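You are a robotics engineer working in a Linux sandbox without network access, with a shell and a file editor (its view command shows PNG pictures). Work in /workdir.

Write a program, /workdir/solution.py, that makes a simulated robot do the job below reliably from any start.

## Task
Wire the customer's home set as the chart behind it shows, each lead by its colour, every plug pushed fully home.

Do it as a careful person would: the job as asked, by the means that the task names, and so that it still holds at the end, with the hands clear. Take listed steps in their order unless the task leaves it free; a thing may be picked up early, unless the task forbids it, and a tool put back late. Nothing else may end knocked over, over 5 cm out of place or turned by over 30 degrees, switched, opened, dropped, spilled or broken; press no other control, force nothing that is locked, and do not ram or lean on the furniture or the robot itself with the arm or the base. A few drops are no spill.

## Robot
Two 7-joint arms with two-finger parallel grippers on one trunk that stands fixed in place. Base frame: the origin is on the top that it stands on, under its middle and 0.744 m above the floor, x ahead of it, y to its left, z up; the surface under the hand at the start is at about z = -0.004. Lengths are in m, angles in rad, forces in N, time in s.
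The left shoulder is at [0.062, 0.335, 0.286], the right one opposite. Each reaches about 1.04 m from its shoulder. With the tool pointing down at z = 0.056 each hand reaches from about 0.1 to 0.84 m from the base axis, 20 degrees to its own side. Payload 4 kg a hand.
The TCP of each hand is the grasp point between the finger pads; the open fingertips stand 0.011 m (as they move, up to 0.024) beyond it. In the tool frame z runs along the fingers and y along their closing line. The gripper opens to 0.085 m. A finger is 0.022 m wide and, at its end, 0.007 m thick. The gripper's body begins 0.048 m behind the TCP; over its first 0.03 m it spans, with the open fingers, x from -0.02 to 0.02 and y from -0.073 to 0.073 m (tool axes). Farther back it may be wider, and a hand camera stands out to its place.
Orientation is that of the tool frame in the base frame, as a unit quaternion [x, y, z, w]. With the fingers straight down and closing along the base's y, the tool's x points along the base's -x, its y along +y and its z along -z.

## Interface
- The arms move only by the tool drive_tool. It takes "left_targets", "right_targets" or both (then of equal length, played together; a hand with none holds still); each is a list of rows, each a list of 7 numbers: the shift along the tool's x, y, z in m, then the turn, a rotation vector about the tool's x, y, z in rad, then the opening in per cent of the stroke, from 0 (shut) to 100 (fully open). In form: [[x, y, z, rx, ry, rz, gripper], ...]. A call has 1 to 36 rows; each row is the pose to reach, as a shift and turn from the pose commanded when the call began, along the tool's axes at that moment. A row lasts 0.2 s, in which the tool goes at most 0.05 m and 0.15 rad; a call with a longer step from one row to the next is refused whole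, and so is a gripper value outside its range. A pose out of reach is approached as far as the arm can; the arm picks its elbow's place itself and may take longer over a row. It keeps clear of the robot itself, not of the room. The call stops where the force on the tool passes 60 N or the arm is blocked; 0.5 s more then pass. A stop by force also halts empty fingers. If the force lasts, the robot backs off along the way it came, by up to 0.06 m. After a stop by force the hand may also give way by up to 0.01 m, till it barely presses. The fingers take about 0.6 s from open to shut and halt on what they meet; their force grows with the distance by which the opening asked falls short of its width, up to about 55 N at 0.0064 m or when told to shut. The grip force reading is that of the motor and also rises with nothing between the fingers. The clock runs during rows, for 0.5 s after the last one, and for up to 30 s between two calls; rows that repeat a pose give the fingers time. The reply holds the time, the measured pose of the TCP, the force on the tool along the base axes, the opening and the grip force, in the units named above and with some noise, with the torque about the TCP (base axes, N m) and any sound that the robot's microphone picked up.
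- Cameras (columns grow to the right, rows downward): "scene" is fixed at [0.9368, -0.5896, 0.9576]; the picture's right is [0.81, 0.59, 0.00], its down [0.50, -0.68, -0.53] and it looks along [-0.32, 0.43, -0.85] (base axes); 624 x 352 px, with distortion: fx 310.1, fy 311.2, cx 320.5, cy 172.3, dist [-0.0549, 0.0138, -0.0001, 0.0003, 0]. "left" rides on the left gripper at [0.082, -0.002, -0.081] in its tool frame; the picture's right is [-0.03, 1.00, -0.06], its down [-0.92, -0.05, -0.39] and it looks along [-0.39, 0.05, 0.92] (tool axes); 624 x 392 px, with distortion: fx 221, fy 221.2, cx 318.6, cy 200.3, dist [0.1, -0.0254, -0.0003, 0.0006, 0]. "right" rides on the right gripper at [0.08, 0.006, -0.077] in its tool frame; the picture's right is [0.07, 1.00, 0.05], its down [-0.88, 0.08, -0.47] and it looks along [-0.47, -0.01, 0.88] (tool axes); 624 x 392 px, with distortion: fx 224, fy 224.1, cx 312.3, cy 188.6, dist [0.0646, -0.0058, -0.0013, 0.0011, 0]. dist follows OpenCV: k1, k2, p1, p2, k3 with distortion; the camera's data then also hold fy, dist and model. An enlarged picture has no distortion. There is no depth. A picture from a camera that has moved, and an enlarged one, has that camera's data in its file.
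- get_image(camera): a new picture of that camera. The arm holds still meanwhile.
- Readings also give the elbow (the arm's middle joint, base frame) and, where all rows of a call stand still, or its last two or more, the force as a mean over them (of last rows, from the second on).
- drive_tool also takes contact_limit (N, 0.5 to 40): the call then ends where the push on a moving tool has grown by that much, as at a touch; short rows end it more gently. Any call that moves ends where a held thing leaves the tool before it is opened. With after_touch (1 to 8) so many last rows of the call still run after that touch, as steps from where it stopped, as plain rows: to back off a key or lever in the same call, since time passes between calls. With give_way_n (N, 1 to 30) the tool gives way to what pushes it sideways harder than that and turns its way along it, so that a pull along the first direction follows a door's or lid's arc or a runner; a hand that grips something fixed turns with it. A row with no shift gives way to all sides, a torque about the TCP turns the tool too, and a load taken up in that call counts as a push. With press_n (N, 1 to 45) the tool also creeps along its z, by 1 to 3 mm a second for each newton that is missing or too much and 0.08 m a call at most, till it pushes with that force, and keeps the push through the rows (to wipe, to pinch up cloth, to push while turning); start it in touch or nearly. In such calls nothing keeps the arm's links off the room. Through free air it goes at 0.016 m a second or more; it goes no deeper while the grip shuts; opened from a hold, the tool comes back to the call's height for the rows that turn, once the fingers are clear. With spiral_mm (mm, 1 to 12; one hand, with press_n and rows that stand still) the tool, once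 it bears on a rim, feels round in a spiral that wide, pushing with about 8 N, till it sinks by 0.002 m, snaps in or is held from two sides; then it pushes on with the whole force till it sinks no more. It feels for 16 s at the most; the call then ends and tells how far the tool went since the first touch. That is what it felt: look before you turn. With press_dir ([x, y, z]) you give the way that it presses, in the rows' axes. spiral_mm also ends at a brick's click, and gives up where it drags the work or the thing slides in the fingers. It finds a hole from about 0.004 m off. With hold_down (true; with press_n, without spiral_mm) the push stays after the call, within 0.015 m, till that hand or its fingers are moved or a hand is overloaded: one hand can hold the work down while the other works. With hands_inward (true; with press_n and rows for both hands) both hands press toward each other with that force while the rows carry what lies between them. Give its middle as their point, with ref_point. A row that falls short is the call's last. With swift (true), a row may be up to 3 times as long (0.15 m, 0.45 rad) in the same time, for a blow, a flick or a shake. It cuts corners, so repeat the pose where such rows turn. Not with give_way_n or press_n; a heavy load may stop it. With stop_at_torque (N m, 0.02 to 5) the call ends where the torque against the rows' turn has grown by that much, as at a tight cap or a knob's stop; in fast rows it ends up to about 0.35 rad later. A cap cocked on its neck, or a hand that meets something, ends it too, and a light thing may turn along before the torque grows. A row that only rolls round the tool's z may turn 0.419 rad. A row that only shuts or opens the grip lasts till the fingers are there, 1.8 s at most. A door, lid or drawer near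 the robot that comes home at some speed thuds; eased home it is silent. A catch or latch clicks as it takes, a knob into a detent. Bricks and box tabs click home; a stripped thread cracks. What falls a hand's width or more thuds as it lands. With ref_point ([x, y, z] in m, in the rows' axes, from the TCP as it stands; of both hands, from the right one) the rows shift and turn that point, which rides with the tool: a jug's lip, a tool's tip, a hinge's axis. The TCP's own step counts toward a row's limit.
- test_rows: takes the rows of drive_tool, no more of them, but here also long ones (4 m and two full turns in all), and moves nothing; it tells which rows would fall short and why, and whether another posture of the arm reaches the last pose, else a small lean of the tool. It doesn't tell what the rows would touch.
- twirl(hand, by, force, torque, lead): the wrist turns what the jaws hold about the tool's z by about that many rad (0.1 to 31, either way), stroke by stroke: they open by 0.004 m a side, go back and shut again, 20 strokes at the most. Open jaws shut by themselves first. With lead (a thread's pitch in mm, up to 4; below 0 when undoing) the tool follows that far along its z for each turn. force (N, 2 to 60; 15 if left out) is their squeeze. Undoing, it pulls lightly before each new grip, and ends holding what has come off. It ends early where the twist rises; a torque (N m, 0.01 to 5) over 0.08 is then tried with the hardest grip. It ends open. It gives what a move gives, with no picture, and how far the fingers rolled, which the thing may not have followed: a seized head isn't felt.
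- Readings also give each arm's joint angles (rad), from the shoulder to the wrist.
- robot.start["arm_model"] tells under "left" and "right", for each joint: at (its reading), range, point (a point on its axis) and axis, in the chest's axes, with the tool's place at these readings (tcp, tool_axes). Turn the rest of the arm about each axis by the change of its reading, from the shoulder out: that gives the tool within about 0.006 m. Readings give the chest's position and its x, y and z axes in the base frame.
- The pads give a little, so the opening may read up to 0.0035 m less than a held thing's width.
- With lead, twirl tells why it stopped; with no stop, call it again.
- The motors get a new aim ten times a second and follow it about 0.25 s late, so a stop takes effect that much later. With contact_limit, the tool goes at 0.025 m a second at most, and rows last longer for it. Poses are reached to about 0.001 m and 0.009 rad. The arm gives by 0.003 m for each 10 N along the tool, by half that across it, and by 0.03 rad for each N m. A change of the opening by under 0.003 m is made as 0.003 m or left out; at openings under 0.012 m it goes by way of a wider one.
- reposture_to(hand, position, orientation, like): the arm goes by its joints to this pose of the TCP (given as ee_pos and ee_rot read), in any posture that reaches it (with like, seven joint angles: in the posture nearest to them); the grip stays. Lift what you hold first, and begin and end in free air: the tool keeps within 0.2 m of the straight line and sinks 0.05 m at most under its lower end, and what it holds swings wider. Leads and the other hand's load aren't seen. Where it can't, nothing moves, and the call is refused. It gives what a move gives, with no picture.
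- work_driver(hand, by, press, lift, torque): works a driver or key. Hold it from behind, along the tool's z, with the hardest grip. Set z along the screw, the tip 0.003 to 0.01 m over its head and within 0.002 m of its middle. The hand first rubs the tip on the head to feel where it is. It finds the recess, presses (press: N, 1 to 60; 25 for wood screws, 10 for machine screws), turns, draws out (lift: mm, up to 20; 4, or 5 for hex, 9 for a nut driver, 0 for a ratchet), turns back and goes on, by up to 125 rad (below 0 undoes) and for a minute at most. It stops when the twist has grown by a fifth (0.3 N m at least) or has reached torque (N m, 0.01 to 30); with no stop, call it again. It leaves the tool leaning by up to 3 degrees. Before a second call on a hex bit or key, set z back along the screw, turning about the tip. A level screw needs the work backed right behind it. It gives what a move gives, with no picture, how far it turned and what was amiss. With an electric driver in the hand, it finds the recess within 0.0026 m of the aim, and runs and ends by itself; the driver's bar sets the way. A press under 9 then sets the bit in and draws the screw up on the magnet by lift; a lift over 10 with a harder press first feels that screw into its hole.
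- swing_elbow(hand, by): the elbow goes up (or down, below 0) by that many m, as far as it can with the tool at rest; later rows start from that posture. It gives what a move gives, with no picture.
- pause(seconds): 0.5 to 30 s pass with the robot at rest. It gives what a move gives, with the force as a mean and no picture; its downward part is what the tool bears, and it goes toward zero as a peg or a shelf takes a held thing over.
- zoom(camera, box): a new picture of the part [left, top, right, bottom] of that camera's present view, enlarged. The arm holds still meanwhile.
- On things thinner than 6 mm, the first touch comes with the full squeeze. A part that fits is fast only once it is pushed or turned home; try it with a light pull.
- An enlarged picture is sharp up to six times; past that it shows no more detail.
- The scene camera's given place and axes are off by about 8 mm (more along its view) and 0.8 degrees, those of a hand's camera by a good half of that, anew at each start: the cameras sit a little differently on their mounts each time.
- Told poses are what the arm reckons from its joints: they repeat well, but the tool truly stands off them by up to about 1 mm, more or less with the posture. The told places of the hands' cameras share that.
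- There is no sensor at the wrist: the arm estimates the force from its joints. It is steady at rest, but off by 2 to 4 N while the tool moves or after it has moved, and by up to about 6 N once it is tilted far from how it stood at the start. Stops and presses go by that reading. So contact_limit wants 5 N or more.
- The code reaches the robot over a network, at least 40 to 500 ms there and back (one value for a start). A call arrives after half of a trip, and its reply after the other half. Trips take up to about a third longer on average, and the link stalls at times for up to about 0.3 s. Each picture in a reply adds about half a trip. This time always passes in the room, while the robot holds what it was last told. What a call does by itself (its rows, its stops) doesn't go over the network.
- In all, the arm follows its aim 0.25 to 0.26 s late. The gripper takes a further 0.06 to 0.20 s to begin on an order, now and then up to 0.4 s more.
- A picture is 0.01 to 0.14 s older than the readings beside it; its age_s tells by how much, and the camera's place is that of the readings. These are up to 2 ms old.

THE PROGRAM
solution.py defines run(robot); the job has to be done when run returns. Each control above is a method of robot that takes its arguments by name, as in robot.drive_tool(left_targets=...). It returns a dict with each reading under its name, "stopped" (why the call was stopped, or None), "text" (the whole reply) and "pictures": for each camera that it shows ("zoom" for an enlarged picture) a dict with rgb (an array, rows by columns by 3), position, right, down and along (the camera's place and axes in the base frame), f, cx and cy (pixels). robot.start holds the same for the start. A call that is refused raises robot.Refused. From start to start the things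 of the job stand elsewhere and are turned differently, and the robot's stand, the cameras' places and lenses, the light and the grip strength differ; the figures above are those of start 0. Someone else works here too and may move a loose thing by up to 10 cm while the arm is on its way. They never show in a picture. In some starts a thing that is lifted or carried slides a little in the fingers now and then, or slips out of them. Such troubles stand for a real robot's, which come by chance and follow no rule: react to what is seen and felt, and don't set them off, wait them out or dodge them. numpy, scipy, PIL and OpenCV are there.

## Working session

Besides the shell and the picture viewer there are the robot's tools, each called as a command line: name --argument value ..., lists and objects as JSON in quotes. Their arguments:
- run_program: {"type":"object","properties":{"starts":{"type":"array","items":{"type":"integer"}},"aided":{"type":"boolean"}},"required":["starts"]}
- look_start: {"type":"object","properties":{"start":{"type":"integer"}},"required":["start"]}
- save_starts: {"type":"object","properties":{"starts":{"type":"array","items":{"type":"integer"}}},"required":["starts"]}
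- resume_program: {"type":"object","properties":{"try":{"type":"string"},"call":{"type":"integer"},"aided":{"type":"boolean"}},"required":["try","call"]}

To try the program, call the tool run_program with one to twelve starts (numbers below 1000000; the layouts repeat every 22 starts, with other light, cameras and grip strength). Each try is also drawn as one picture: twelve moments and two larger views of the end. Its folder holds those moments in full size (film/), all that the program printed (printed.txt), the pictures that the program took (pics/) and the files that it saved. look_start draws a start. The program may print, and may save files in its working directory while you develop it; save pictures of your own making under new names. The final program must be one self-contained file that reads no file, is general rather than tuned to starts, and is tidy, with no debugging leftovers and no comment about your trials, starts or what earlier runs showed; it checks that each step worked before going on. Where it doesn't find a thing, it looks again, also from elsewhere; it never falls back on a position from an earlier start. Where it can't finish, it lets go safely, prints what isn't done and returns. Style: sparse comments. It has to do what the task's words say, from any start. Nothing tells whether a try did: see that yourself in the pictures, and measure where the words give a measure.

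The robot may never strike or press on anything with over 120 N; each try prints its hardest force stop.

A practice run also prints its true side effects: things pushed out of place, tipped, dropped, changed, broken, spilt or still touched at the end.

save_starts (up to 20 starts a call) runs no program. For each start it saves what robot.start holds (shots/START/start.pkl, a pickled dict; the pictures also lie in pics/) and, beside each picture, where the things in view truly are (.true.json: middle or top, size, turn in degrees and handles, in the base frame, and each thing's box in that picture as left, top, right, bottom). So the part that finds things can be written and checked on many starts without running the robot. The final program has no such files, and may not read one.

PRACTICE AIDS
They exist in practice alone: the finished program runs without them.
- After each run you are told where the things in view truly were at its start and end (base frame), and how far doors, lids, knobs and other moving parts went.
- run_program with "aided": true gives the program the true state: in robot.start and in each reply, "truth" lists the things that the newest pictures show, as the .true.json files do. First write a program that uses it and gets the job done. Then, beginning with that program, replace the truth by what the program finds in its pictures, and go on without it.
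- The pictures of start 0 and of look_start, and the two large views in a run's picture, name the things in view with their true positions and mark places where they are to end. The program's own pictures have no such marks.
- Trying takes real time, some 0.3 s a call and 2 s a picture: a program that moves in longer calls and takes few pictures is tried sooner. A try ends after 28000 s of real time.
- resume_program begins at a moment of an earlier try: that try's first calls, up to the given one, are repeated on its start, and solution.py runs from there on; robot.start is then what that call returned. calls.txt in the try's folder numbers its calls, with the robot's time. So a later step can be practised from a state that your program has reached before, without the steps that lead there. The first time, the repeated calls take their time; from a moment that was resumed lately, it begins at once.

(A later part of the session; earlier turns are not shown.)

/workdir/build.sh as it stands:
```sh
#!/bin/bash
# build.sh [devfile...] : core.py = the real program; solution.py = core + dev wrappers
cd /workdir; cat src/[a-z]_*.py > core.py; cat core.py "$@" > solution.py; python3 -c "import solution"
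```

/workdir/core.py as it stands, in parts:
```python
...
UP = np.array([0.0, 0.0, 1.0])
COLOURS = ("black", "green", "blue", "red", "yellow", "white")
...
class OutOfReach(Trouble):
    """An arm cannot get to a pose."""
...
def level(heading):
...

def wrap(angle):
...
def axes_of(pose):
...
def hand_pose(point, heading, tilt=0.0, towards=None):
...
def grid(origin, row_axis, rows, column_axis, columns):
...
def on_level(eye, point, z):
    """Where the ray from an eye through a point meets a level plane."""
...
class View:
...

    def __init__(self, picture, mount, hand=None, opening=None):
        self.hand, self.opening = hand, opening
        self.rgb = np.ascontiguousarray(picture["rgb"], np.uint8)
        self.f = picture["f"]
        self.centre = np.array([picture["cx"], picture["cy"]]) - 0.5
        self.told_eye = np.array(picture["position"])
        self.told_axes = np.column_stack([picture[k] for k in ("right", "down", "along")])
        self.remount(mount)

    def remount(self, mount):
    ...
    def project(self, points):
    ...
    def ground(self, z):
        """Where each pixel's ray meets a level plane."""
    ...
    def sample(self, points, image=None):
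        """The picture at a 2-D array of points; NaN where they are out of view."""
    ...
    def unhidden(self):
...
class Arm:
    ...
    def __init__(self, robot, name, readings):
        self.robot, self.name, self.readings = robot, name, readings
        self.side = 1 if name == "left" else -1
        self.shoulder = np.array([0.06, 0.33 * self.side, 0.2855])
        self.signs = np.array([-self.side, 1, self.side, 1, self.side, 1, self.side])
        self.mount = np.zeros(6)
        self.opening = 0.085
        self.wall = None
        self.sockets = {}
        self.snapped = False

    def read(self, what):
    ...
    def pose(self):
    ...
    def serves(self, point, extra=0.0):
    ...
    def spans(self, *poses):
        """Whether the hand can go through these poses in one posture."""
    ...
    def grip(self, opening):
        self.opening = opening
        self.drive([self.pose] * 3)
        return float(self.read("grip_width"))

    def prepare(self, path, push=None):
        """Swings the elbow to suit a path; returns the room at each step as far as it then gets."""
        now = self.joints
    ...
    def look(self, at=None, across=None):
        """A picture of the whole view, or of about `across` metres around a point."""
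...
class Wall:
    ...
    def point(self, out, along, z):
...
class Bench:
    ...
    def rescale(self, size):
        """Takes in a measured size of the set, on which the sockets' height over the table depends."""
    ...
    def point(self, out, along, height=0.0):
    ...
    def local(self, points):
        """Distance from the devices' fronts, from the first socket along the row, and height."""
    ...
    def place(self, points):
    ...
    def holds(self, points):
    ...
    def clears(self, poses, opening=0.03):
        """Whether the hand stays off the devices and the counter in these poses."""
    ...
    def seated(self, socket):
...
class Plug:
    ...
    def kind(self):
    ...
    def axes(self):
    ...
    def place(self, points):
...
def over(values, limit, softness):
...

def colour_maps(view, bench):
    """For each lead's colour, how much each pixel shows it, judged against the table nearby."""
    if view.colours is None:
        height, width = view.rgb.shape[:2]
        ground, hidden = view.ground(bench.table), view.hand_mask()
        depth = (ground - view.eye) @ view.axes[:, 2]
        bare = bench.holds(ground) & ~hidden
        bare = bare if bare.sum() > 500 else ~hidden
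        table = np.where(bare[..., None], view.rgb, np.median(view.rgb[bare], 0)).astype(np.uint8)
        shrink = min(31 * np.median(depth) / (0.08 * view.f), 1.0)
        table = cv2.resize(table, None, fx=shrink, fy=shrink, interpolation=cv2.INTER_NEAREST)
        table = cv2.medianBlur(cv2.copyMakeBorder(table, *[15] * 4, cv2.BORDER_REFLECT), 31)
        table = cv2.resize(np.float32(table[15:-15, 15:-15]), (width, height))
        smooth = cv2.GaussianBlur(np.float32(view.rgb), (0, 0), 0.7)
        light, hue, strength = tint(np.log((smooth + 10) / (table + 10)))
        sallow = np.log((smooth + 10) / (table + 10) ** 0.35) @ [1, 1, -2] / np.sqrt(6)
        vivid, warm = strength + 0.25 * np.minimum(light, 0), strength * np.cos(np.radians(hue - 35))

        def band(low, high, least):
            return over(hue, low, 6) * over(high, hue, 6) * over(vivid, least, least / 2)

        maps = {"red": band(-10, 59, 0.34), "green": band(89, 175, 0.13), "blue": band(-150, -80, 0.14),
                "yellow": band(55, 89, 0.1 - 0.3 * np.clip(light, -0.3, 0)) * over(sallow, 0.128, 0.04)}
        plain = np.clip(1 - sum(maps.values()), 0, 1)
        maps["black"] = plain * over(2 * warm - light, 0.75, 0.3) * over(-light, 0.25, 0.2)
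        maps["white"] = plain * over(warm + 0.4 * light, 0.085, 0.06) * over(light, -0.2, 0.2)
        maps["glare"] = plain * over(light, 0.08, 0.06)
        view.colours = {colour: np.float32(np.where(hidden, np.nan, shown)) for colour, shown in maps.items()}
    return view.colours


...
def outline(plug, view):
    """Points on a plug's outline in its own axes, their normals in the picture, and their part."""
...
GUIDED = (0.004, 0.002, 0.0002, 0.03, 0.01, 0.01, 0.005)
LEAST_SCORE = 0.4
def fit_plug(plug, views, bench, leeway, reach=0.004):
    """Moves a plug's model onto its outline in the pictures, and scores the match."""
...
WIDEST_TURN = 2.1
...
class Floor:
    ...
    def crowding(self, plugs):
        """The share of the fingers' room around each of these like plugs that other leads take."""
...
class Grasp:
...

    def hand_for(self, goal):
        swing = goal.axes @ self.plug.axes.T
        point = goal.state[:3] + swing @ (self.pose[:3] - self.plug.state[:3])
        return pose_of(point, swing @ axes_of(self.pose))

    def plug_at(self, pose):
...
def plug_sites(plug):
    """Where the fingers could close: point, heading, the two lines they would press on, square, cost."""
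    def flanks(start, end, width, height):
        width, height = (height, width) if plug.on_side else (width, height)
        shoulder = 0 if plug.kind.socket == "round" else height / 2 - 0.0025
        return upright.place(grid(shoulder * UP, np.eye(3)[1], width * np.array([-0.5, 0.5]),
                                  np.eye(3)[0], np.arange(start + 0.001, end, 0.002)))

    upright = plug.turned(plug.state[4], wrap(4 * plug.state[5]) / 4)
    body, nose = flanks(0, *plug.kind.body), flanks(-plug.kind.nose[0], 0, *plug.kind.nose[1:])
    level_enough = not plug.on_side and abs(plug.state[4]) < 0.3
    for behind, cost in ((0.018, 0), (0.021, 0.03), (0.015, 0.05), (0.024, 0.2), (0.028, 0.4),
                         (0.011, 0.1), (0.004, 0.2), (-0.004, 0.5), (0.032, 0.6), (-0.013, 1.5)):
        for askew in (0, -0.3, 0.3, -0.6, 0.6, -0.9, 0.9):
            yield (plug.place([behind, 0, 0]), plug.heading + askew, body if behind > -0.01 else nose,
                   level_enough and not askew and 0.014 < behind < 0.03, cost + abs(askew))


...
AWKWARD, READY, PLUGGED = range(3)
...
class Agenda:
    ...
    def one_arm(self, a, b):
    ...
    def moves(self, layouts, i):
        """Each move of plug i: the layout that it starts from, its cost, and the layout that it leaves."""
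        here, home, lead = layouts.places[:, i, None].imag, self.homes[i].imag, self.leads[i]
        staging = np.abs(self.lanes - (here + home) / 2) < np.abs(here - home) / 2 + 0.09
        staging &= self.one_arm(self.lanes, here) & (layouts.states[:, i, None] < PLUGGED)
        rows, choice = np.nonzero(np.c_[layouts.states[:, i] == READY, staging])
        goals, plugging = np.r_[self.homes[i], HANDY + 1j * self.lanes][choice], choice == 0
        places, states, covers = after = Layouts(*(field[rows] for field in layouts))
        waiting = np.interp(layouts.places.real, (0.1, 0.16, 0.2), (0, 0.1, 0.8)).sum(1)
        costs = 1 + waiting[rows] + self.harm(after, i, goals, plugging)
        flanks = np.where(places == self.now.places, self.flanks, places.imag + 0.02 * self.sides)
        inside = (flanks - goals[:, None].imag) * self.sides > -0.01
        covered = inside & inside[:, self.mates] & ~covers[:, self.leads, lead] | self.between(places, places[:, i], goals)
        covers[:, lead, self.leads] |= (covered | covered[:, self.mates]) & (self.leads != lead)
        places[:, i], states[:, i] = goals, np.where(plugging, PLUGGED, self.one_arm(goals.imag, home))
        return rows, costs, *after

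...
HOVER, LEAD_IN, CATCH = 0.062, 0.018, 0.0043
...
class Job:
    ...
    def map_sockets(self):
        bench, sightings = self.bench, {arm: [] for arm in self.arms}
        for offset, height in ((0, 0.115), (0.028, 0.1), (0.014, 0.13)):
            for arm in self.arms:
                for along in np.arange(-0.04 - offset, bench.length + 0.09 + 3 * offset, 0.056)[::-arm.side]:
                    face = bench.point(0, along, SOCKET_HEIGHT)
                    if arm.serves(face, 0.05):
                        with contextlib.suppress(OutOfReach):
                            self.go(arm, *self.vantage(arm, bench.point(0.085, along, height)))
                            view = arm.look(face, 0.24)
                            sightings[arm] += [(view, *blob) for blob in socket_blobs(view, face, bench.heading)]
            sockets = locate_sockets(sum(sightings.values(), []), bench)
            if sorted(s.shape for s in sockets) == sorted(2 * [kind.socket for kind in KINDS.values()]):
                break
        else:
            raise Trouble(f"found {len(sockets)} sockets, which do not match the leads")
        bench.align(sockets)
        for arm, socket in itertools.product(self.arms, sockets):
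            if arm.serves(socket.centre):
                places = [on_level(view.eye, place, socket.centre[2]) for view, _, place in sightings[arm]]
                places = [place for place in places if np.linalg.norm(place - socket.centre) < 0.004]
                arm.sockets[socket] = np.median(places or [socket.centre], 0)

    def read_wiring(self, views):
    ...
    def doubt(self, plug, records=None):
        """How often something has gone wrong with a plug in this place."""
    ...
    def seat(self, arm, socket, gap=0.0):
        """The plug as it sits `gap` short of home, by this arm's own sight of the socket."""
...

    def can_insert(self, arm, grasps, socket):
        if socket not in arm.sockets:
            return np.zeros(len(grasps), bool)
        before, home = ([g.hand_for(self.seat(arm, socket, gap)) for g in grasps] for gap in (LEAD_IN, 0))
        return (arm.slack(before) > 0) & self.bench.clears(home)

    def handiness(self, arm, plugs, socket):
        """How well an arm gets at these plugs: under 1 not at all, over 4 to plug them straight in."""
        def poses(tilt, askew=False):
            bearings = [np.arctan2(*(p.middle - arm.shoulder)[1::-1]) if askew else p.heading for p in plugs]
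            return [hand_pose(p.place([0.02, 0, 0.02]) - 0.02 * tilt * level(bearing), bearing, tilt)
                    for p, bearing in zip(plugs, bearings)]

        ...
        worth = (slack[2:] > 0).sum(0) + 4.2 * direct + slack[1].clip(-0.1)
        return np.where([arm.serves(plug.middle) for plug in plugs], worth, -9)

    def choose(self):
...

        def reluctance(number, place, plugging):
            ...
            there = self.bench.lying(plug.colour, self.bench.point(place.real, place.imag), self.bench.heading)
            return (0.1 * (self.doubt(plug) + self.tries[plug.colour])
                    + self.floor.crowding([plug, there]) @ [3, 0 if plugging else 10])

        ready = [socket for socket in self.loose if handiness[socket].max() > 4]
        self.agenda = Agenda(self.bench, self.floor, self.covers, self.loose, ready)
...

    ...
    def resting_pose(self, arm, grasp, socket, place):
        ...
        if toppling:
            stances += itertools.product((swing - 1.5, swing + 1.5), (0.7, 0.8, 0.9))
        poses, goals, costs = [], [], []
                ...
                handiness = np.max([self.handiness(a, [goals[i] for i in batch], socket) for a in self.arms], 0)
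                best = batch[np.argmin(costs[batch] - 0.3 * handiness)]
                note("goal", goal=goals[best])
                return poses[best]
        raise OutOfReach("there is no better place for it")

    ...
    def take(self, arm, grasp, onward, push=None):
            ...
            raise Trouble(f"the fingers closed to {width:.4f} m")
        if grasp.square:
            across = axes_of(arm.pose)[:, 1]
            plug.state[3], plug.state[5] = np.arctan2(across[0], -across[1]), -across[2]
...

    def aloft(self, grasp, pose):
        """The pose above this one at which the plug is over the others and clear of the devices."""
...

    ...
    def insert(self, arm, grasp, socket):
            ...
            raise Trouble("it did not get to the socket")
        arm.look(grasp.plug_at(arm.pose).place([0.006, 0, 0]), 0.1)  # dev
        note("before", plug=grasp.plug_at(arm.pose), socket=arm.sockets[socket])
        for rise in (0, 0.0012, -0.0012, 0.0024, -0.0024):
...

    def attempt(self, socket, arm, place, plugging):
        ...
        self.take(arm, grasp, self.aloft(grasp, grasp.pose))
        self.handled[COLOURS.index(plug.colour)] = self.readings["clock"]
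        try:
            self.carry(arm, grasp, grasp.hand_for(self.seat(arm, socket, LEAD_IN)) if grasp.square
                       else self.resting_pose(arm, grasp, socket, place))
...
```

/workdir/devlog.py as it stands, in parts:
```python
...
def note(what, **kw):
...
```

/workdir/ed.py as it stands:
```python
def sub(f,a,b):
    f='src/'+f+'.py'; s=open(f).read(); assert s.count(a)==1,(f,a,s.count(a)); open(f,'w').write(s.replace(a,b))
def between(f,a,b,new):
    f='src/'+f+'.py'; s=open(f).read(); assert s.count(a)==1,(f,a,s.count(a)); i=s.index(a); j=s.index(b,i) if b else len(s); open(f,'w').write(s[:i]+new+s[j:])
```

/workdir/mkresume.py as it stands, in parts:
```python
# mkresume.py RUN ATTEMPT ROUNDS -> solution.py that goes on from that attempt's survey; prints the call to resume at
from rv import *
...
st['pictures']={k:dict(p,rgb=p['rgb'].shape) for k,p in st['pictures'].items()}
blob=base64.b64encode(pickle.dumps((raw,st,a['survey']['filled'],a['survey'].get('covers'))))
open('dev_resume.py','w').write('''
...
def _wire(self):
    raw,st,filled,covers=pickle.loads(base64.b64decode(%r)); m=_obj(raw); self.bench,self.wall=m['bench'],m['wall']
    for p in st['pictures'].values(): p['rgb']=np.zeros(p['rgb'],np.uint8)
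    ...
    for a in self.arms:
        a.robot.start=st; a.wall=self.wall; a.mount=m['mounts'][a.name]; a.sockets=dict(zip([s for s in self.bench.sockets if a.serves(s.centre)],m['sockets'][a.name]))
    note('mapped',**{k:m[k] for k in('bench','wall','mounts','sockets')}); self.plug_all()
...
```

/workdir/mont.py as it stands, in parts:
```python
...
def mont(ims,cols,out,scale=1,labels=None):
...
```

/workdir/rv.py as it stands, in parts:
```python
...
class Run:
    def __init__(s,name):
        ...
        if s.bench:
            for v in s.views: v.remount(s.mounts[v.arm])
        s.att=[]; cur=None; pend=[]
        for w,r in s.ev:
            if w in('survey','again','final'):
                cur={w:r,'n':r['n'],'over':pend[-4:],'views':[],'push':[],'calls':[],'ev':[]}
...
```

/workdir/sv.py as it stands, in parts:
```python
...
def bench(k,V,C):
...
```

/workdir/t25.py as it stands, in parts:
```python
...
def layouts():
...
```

View /workdir/v/a.png

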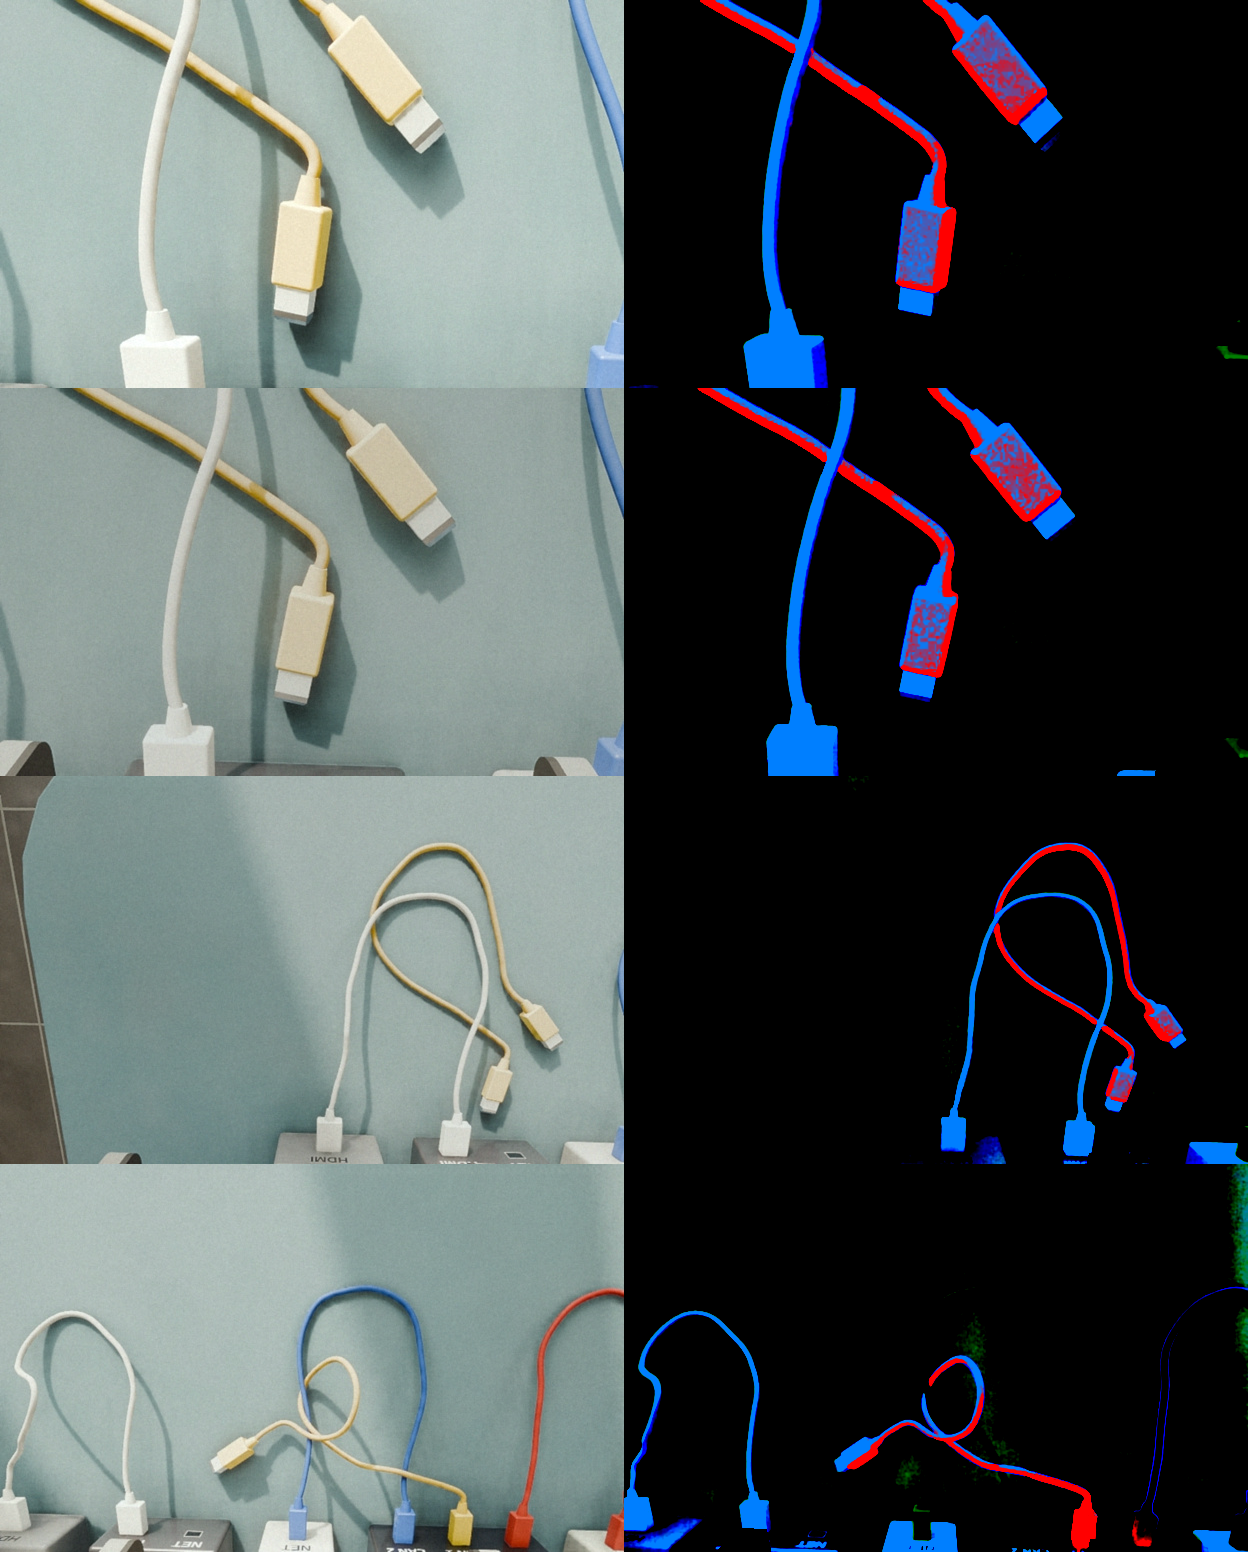

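```bash
cd /workdir && cat > t43.py <<'EOF'
from rv import *
import glob
Y=np.array([1,1,-2])/6**.5
for n in sorted(glob.glob('runs/0[12][089]_start*'),key=lambda x:int(x.split('start')[1])):
    if n[5:8] not in('018','019','020'): continue
    R=Run(n[5:]); b=R.bench
    if not R.att: continue
    W,Yl,T,D=[],[],[],[]
    for a in R.att[:12]:
        for v in a['over'] if 'survey' in a else []:
            if v.arm!='left': continue
            g=v.ground(b.table); T.append(np.median(v.rgb[b.holds(g)],0))
            al=b.local(v.eye)[1]; top=v.sample(grid(b.point(0,0,.055),b.normal,np.arange(-.03,-.003,.002),b.along,np.arange(.15,.55,.002)),v.unhidden()).reshape(-1,3); D+=list(top[np.isfinite(top[:,0])])
            for p in a['survey']['plugs']+[b.seated(s) for s,f in zip(b.sockets,a['survey'].get('filled',[])) if f]:
                if p.colour in('white','yellow') and (p.score>.45 or p.state[2]>b.table+.025):
                    c=v.sample(p.place(grid(p.kind.body[2]/2*UP,np.eye(3)[0],np.linspace(.005,.022,8),np.eye(3)[1],np.linspace(-.004,.004,5))),v.unhidden()).reshape(-1,3)
                    if np.isfinite(c).all(): (W if p.colour=='white' else Yl).append(np.median(c,0))
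    f=lambda c:np.log(np.array(c).reshape(-1,3)+10)@Y; D=np.array(D).reshape(-1,3); D=D[D.sum(1)>np.percentile(D.sum(1),80)] if len(D) else D
    pc=lambda c:np.round(1000*np.percentile(f(c),[5,50,95])).astype(int) if len(c) else None
    print(n[5:],'T',pc(T),'dev',pc(D),'W',pc(W),'Y',pc(Yl),np.median(W,0) if W else '')
EOF
python t43.py
```

```text
018_start3 T [-87 -84 -81] dev [-7  4 19] W [-7 -4 -2] Y [404 448 510] [228.621 209.088 219.659]
018_start5 T [-37 -26 -17] dev [33 39 43] W [47 52 53] Y [231 244 271] [240.328 239.812 224.803]
018_start8 T [-6 -2 -2] dev [ 21  76 101] W [92 94 96] Y [407 480 493] [203.    193.094 175.397]
018_start11 T [-21 -19 -16] dev None W [13 20 23] Y [156 166 169] [231.188 213.452 215.748]
018_start15 T [-61 -58 -55] dev [20 31 40] W [30 31 32] Y [395 434 460] [202.351 184.297 185.351]
018_start20 T [-84 -75 -73] dev [-18   6  12] W [ 2  4 10] Y [215 220 227] [200.148 193.    195.121]
018_start21 T [-52 -51 -47] dev [21 30 40] W [31 33 36] Y [299 326 339] [214.266 224.672 210.198]
019_start22 T [-114 -111 -108] dev [-5 -1 21] W [ 5  9 10] Y [342 403 460] [212.672 201.734 204.752]
019_start23 T [-146 -136 -126] dev [11 14 31] W [23 25 29] Y [714 773 907] [196.222 183.07  183.617]
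019_start24 T [-126 -123 -119] dev [36 54 64] W None Y [434 529 638] 
019_start25 T [-122 -119 -117] dev None W [-8 -7 -4] Y [385 418 448] [208.377 211.885 211.443]
019_start28 T [-172 -167 -159] dev [12 27 39] W [12 14 15] Y [ 595  661 1280] [171.935 176.493 171.   ]
019_start29 T [-51 -46 -41] dev [-5  6 35] W [ 7 10 16] Y [296 317 339] [217.879 214.53  212.185]
019_start31 T [-98 -91 -86] dev [32 49 56] W [36 38 41] Y [425 483 572] [209.649 210.854 199.928]
019_start32 T [-60 -56 -53] dev [44 57 69] W [49 51 53] Y [302 322 342] [213.211 205.266 195.906]
019_start37 T [-110 -108 -105] dev None W [-23 -20 -13] Y [338 348 365] [209.4   211.058 215.82 ]
019_start42 T [-107 -103  -99] dev [-3  0  4] W [23 26 28] Y [334 356 391] [226.184 235.652 224.   ]
019_start43 T [-70 -68 -64] dev None W [36 39 41] Y [544 585 625] [212.496 222.481 206.486]
020_start44 T [-19 -14  -8] dev None W [26 28 30] Y [128 131 136] [227.625 229.19  220.333]
020_start48 T [-156 -145 -140] dev [-8 25 32] W [-2  1  4] Y [436 470 547] [196.289 207.267 201.088]
020_start50 T [-78 -74 -72] dev [ 1 23 45] W [20 22 27] Y [325 340 355] [212.579 207.53  203.564]
020_start51 T [-187 -183 -177] dev [-36 -17   2] W [-27 -19 -16] Y [648 811 908] [169.558 188.576 183.336]
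020_start53 T [-44 -40 -37] dev [40 72 81] W [10 36 65] Y [271 321 385] [254.373 233.103 232.846]
020_start54 T [-7 -2  4] dev [ 69  90 152] W [85 87 89] Y [427 447 502] [234.892 225.672 206.562]
020_start55 T [-108 -105 -104] dev [-3  3 10] W [ 6  8 12] Y [350 380 507] [208.022 204.952 204.268]
020_start56 T [-129 -127 -124] dev None W [-5 -4 -3] Y [492 528 581] [219.898 209.687 216.127]
020_start59 T [-10  -5  -5] dev [46 47 55] W [52 57 59] Y [294 312 337] [235.598 222.687 213.117]
020_start64 T [-70 -68 -64] dev [-31 -17  -6] W [-29 -24 -23] Y None [228.645 229.866 236.191]
020_start65 T [-63 -61 -60] dev None W [21 23 24] Y [579 688 728] [209.302 203.149 200.279]
```

```bash
cd /workdir && python - <<'EOF'
from ed import *
sub('b_view','''    def __init__(self, picture, mount, hand=None, opening=None):
        self.hand, self.opening = hand, opening''','''    def __init__(self, picture, mount, hand=None, opening=None, cast=0.0):
        self.hand, self.opening, self.cast = hand, opening, cast''')
sub('c_arm','''self.read("grip_width"))


def move_both''','''self.read("grip_width"), self.cast)


def move_both''')
sub('c_arm','''        self.mount = np.zeros(6)
''','''        self.mount, self.cast = np.zeros(6), 0.0
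''')
sub('f_plug','''def colour_maps(view, bench):''','''def yellowness(rgb):
    return np.log(rgb + 10) @ [1, 1, -2] / np.sqrt(6)


def colour_cast(views, bench):
    """How yellow white looks to a camera, judged by the lightest of the devices' tops."""
    patch = grid(0.022 * UP, bench.normal, np.arange(-0.02, -0.005, 0.001), bench.along, np.arange(-0.012, 0.012, 0.001))
    tops = np.vstack([socket.centre + patch for socket in bench.sockets])
    seen = np.vstack([view.sample(tops, view.unhidden()).reshape(-1, 3) for view in views])
    return np.median(yellowness(seen[seen.sum(1) >= np.nanpercentile(seen.sum(1), 80)]))


def colour_maps(view, bench):''')
sub('f_plug','''        sallow = np.log((smooth + 10) / (table + 10) ** 0.35) @ [1, 1, -2] / np.sqrt(6)
''','''        # Strong light washes out the yellow lead, as it does the table.
        sallow = yellowness(smooth) - view.cast - np.clip(0.8 * (view.cast - yellowness(table)), 0.05, 0.11)
''')
sub('f_plug','over(sallow, 0.128, 0.04)','over(sallow, 0, 0.03)')
sub('i_job','''        for arm, socket in itertools.product(self.arms, sockets):
            if arm.serves(socket.centre):
                places = [on_level(view.eye, place, socket.centre[2]) for view, _, place in sightings[arm]]
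                places = [place for place in places if np.linalg.norm(place - socket.centre) < 0.004]
                arm.sockets[socket] = np.median(places or [socket.centre], 0)
''','''        for arm, seen in sightings.items():
            arm.cast = colour_cast([view for view, *_ in seen], bench) if seen else 0.0
            for socket in (socket for socket in sockets if arm.serves(socket.centre)):
                places = [on_level(view.eye, place, socket.centre[2]) for view, _, place in seen]
                places = [place for place in places if np.linalg.norm(place - socket.centre) < 0.004]
                arm.sockets[socket] = np.median(places or [socket.centre], 0)
''')
s=open('rv.py').read()
s=s.replace('''            for v in s.views: v.remount(s.mounts[v.arm])
''','''            for v in s.views: v.remount(s.mounts[v.arm])
            s.casts={h:colour_cast([v for v in s.views if v.arm==h and v.n<=s.map['n'] and v.hand[2]<0.2],s.bench) for h in s.mounts}
            for v in s.views: v.cast=s.casts[v.arm]; v.cut_out=None
''');open('rv.py','w').write(s)
s=open('mkresume.py').read()
s=s.replace("a['survey'].get('covers'))","a['survey'].get('covers'),R.casts)").replace("raw,st,filled,covers=","raw,st,filled,covers,casts=").replace("a.wall=self.wall;","a.wall=self.wall; a.cast=casts[a.name];");open('mkresume.py','w').write(s)
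EOF
./build.sh devlog.py; cat > t43.py <<'EOF'
from rv import *
import glob
for n in sorted(glob.glob('runs/0[12][089]_start*'),key=lambda x:int(x.split('start')[1])):
    if n[5:8] not in('018','019','020'): continue
    R=Run(n[5:]); b=R.bench; out=n[5:]
    if not R.att: continue
    for h in('left','right'):
      W,Yl=[],[]
      for a in R.att[:14]:
        for v in a['over'] if 'survey' in a else []:
            if v.arm!=h: continue
            g=v.ground(b.table); T=np.median(v.rgb[b.holds(g)],0); lim=v.cast+np.clip(.8*(v.cast-yellowness(T)),.05,.11)
            for p in a['survey']['plugs']+[b.seated(s) for s,f in zip(b.sockets,a['survey'].get('filled',[])) if f]:
                if p.colour in('white','yellow') and (p.score>.45 or p.state[2]>b.table+.025):
                    c=v.sample(p.place(grid(p.kind.body[2]/2*UP,np.eye(3)[0],np.linspace(.005,.022,8),np.eye(3)[1],np.linspace(-.004,.004,5))),v.unhidden()).reshape(-1,3)
                    if np.isfinite(c).all(): (W if p.colour=='white' else Yl).append(yellowness(np.median(c,0))-lim)
      pc=lambda c:np.round(1000*np.percentile(c,[5,95])).astype(int) if len(c) else None
      out+=' | %d W%s Y%s'%(1000*R.casts[h],pc(W),pc(Yl))
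    print(out)
EOF
python t43.py
```

```text
018_start3 | 7 W[-89 -82] Y[322 428] | 21 W[-88 -83] Y[412 493]
018_start5 | 54 W[-79 -60] Y[107 159] | 14 WNone YNone
018_start8 | 93 W[-81 -75] Y[162 322] | 103 W[-79 -75] Y[ 299 1321]
018_start11 | 19 W[-57 -47] Y[ 89 100] | 18 W[-70 -55] Y[69 99]
018_start15 | 30 W[-73 -68] Y[291 359] | 23 W[-101  -96] Y[245 327]
018_start20 | 1 W[-65 -53] Y[147 164] | -28 WNone YNone
018_start21 | 30 W[-64 -59] Y[204 246] | 66 WNone Y[191 249]
019_start22 | 4 W[-93 -86] Y[245 365] | 21 W[-89 -88] Y[281 408]
019_start23 | 19 W[-106 -100] Y[585 777] | 8 WNone YNone
019_start24 | 56 WNone Y[271 497] | 51 WNone Y[399 432]
019_start25 | -3 W[-98 -92] Y[296 360] | 7 W[-119 -114] Y[283 346]
019_start28 | 25 W[-123 -121] Y[ 461 1136] | 11 WNone Y[525 727]
019_start29 | 5 W[-48 -40] Y[241 283] | 51 WNone YNone
019_start31 | 48 W[-122 -115] Y[267 443] | 45 W[-119 -119] Y[364 604]
019_start32 | 54 W[-94 -88] Y[159 201] | 68 WNone Y[180 221]
019_start37 | -7 W[-97 -85] Y[263 290] | -16 W[-88 -76] Y[271 313]
019_start42 | 29 W[-115 -105] Y[200 299] | -3 WNone Y[297 306]
019_start43 | 37 W[-85 -78] Y[419 500] | -4 W[-87 -85] Y[491 642]
020_start44 | 29 W[-54 -42] Y[48 56] | 30 W[-55 -50] Y[49 52]
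020_start48 | 23 W[-135 -129] Y[304 414] | 69 WNone Y[319 418]
020_start50 | 38 W[-109 -100] Y[196 227] | 73 WNone YNone
020_start51 | -9 W[-128 -116] Y[523 811] | 28 WNone Y[586 665]
020_start53 | 69 W[-144  -94] Y[113 229] | -46 WNone Y[152 244]
020_start54 | 93 W[-88 -78] Y[256 331] | 92 WNone Y[262 271]
020_start55 | 5 W[-90 -83] Y[255 409] | 1 W[-93 -88] Y[263 389]
020_start56 | 0 W[-108 -103] Y[387 480] | 5 W[-93 -88] Y[458 536]
020_start59 | 50 W[-48 -41] Y[194 236] | 15 W[-49 -46] Y[197 256]
020_start64 | -23 W[-55 -49] YNone | -35 WNone YNone
020_start65 | 48 W[-116 -111] Y[413 592] | 53 W[-97 -93] Y[408 678]
```

```bash
cd /workdir && cat > t44.py <<'EOF'
from rv import *
import glob
rows=[];ims=[]
for n in sorted(glob.glob('runs/020_start*')):
    R=Run(n[5:]); b=R.bench
    for a in R.att:
        if 'before' in a and a['push'] and a['push'][-1]['snapped']:
            v=a['before']['view']; p=a['before']['plug']; out=[]
            for d in(0,.003,-.003):
                q=Plug(p.colour,p.state.copy()); q.state[:3]+=d*p.axes[:,0]
                f=fit_plug(q,[v],b,(0.004,0.002,0.0002,0.03,0.01,0.01,0.005),0.004); out+=[1000*(f.state[:3]-p.state[:3])@p.axes[:,0]]
            rows.append([COLOURS.index(p.colour),1000*a['push'][-1]['gap'],*out,f.score])
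            if len(rows)%19==0: im=v.rgb[...,::-1].copy(); [cv2.circle(im,tuple(map(int,x)),1,(255,0,255),-1) for x in v.project(f.place(outline(f,v)[0]))]; ims.append(im)
rows=np.array(rows)
for c in range(6):
    r=rows[rows[:,0]==c]; print(COLOURS[c],len(r),r[:,1:].mean(0),r[:,1:].std(0),np.abs(r[:,2:5]).max(0),r[:,5].min())
mont(ims[:4],2,'v/a.png')
EOF
python t44.py
```

```text
black 20 [-0.68  -0.759 -0.718 -0.796  0.844] [0.482 0.445 0.441 0.446 0.092] [1.554 1.508 1.599] 0.5968460698204121
green 20 [-0.101 -0.274 -0.249 -0.3    0.727] [0.418 0.579 0.577 0.583 0.07 ] [1.628 1.576 1.683] 0.6088928783354955
blue 19 [-0.245 -0.401 -0.374 -0.424  0.723] [0.447 0.389 0.391 0.387 0.047] [1.281 1.254 1.306] 0.661371282928418
red 19 [-0.203 -0.183 -0.16  -0.204  0.796] [0.335 0.325 0.326 0.325 0.061] [0.78  0.763 0.797] 0.6733350942218981
yellow 18 [-0.363 -0.202 -0.185 -0.22   0.737] [0.525 0.572 0.573 0.571 0.062] [1.551 1.531 1.571] 0.6210264318617303
white 20 [-0.357 -0.235 -0.221 -0.248  0.745] [0.443 0.466 0.463 0.468 0.12 ] [1.113 1.099 1.127] 0.5480935668690564
```

View /workdir/v/a.png

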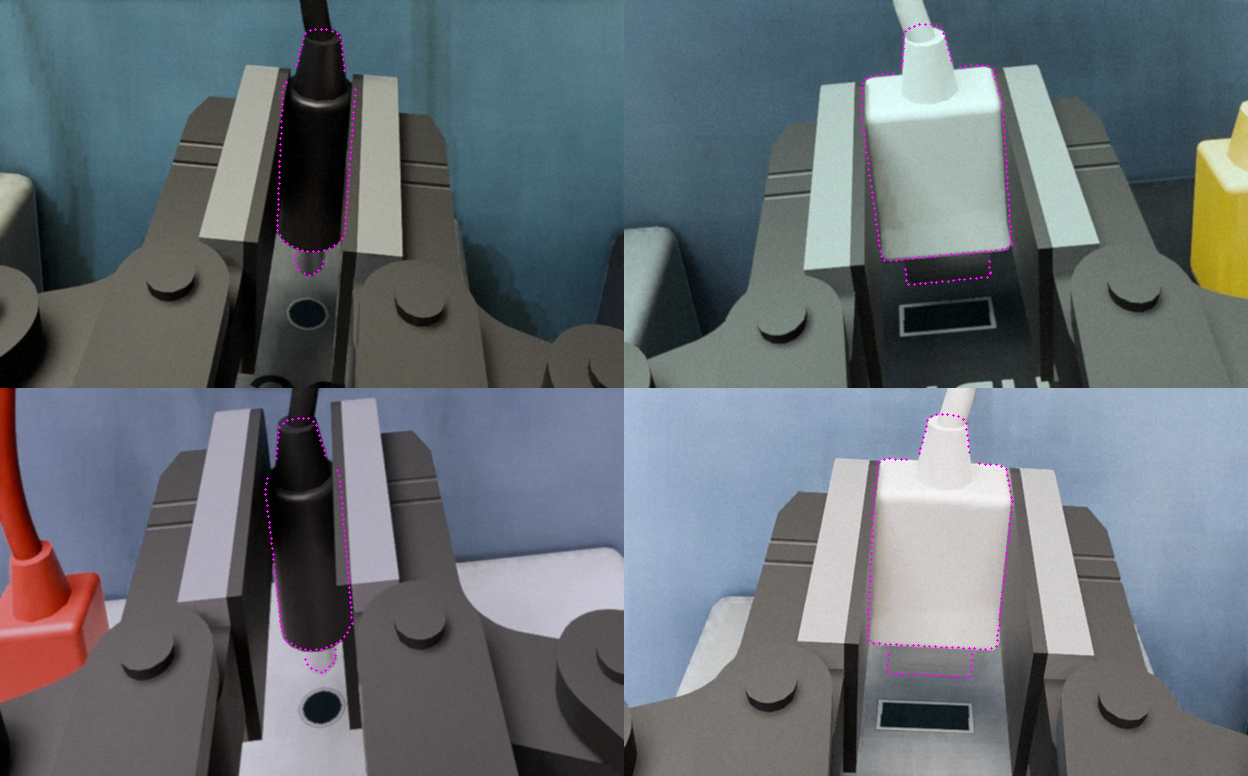

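```bash
cd /workdir && python - <<'EOF'
from ed import *
sub('g_grasp','''    def hand_for(self, goal):''','''    def closed(self):
        """The grasp once the fingers have turned the plug square to themselves."""
        plug, across = replace(self.plug, state=self.plug.state.copy()), axes_of(self.pose)[:, 1]
        pivot = [(self.tip - plug.state[:3]) @ plug.axes[:, 0], 0, 0]
        plug.state[3] += wrap(2 * (np.arctan2(across[0], -across[1]) - plug.heading)) / 2
        if self.square:
            plug.state[5] = -across[2]
        plug.state[:3] += self.plug.place(pivot) - plug.place(pivot)
        plug.state[:3] += across * (across @ (self.pose[:3] - plug.state[:3]))
        return replace(self, plug=plug)

    def hand_for(self, goal):''')
sub('g_grasp','''        for askew in (0, -0.3, 0.3, -0.6, 0.6, -0.9, 0.9):''','''        for askew in (0, -0.3, 0.3, -0.6, 0.6, -0.85, 0.85):''')
sub('g_grasp','level_enough and not askew and 0.014 < behind < 0.03, cost + abs(askew))','level_enough and 0.014 < behind < (0.022 if askew else 0.03), cost + abs(askew))')
sub('i_job','''        before, home = ([g.hand_for(self.seat(arm, socket, gap)) for g in grasps] for gap in (LEAD_IN, 0))''','''        before, home = ([g.closed().hand_for(self.seat(arm, socket, gap)) for g in grasps] for gap in (LEAD_IN, 0))''')
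between('i_job','        def poses(tilt, askew=False):','        return np.where([arm.serves','''        def poses(tilt, bearings):
            return [hand_pose(p.place([0.02, 0, 0.02]) - 0.02 * tilt * level(bearing), bearing, tilt)
                    for p, bearing in zip(plugs, bearings)]

        square = np.array([plug.heading for plug in plugs])
        askew = square + wrap(self.bench.heading - square).clip(-0.6, 0.6)
        outward = [np.arctan2(*(plug.middle - arm.shoulder)[1::-1]) for plug in plugs]
        trials = [poses(0, askew), poses(0.13, askew), poses(0.25, askew), poses(0.5, square), poses(0.55, outward)]
        slack = np.array([arm.slack(trial) for trial in trials])
        direct = ((slack[:3] > 0) & [self.bench.clears(trial, 0.026) for trial in trials[:3]]).any(0)
        direct &= (np.abs(askew) < WIDEST_TURN) & (socket in arm.sockets)
        worth = (slack[2:] > 0).sum(0) + 4.2 * direct + 15 * slack[1].clip(-0.01, 0.02)
''')
between('i_job','''        if grasp.square:
            across = axes_of(arm.pose)''','    def aloft(','''        if grasp.square and plug.kind.socket != "round":
            self.bench.rescale((width + 0.0002) / grasp.width)
        grasp.pose, grasp.width = arm.pose, width
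        if width > 0.01 and np.linalg.norm(grasp.tip - plug.middle) < 0.03:
            grasp.plug = grasp.closed().plug

    def holds_well(self, arm, grasp, socket):
        """Looks how far along the plug the fingers hold it, and whether it can go in that way."""
        plug = grasp.plug
        seen = fit_plug(plug, [arm.look(plug.middle, 0.1)], self.bench, GUIDED)
        slid = (seen.middle - plug.middle) @ plug.axes[:, 0]
        note("inhand", score=seen.score, off=slid)
        if seen.score > LEAST_SCORE and abs(slid) > 0.001:
            plug.state[:3] += slid * plug.axes[:, 0]
        return self.can_insert(arm, [grasp], socket, 0.001)[0]

''')
between('i_job','    def can_insert(','    def handiness(','''    def can_insert(self, arm, grasps, socket, leeway=0.0):
        if socket not in arm.sockets:
            return np.zeros(len(grasps), bool)
        before, home = ([grasp.closed().hand_for(self.seat(arm, socket, gap)) for grasp in grasps]
                        for gap in (LEAD_IN, 2 * leeway))
        return (arm.slack(before) > -leeway) & self.bench.clears(home)

''')
sub('i_job','''        self.handled[COLOURS.index(plug.colour)] = self.readings["clock"]
''','''        self.handled[COLOURS.index(plug.colour)] = self.readings["clock"]
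        grasp.square = grasp.square and self.holds_well(arm, grasp, socket)
''')
sub('i_job','''        arm.look(grasp.plug_at(arm.pose).place([0.006, 0, 0]), 0.1)  # dev
''','')
between('i_job','''            return (0.1 * (self.doubt(plug) + self.tries''','''        ready = [''','''            tries = self.tries[plug.colour]
            return (0.1 * (self.doubt(plug) + tries) + (0 if plugging else 0.05 * max(tries - 2, 0) ** 2)
                    + (0 if plug.score else 1) + self.floor.crowding([plug, there]) @ [3, 0 if plugging else 10])

''')
sub('h_plan','''        staging &= self.one_arm(self.lanes, here) & (layouts.states[:, i, None] < PLUGGED)
''','''        staging &= self.one_arm(self.lanes, here)
        staging &= layouts.states[:, i, None] <= np.where(np.abs(self.lanes - here) > 0.025, READY, AWKWARD)
''')
sub('i_job','(0.7, 0.8, 0.9))','(0.6, 0.7, 0.8))')
between('i_job','''                best = batch[np.argmin(costs[batch] - 0.3''','''        raise OutOfReach("there is no better''','''                for best in batch[np.argsort(costs[batch] - 0.3 * handiness)[:12]]:
                    if arm.spans(self.aloft(grasp, poses[best]), poses[best]):
                        note("goal", goal=goals[best])
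                        return poses[best]
''')
EOF
./build.sh devlog.py; cat t30.py | head -20; python t30.py 020 | cut -c1-200 | tail -12; python ov.py 020:55:8,9,25,26 020:50:10 020:51:2,3,5,6,8
```

```text
# force stops: where and with what force
from rv import *
import glob
for n in sorted(glob.glob('runs/'+sys.argv[1]+'_*')):
    R=Run(n[5:]); b=R.bench
    for i,a in enumerate(R.att):
        why=a.get('trouble',{}).get('why','')
        if 'caught' in why or 'stopped' in why:
            C=a['calls']; k=[j for j,c in enumerate(C) if c['stopped'] and c['n']>a.get('grip',a)['n']][0]; c,p=C[k],C[k-1]
            h='left' if 'left_targets' in c['kw'] else 'right'; L=lambda r:np.round(1000*np.array(b.local(np.array(r[h+'_ee_pos'])))).astype(int); F=lambda r:np.round(np.array(r[h+'_force'])@np.c_[b.normal,b.along,UP]).astype(int)
            print('%s:%d'%(n[-2:],i),c['n'],a['attempt']['plug'].colour[:3],'w%.0f'%(1000*c[h+'_grip_width']),L(p),L(c)-L(p),F(p),F(c))
44:27 1060 yel w3 [ 62 463  80] [-3  4 -3] [ 0 -6 -6] [ 1 -7 -5]
55:8 358 blu w0 [ 62 358  27] [ 1  0 45] [2 1 1] [ 1  0 -2]
55:25 915 blu w2 [ 72 497  45] [2 2 0] [ 0  0 -2] [-1  0 -2]
```

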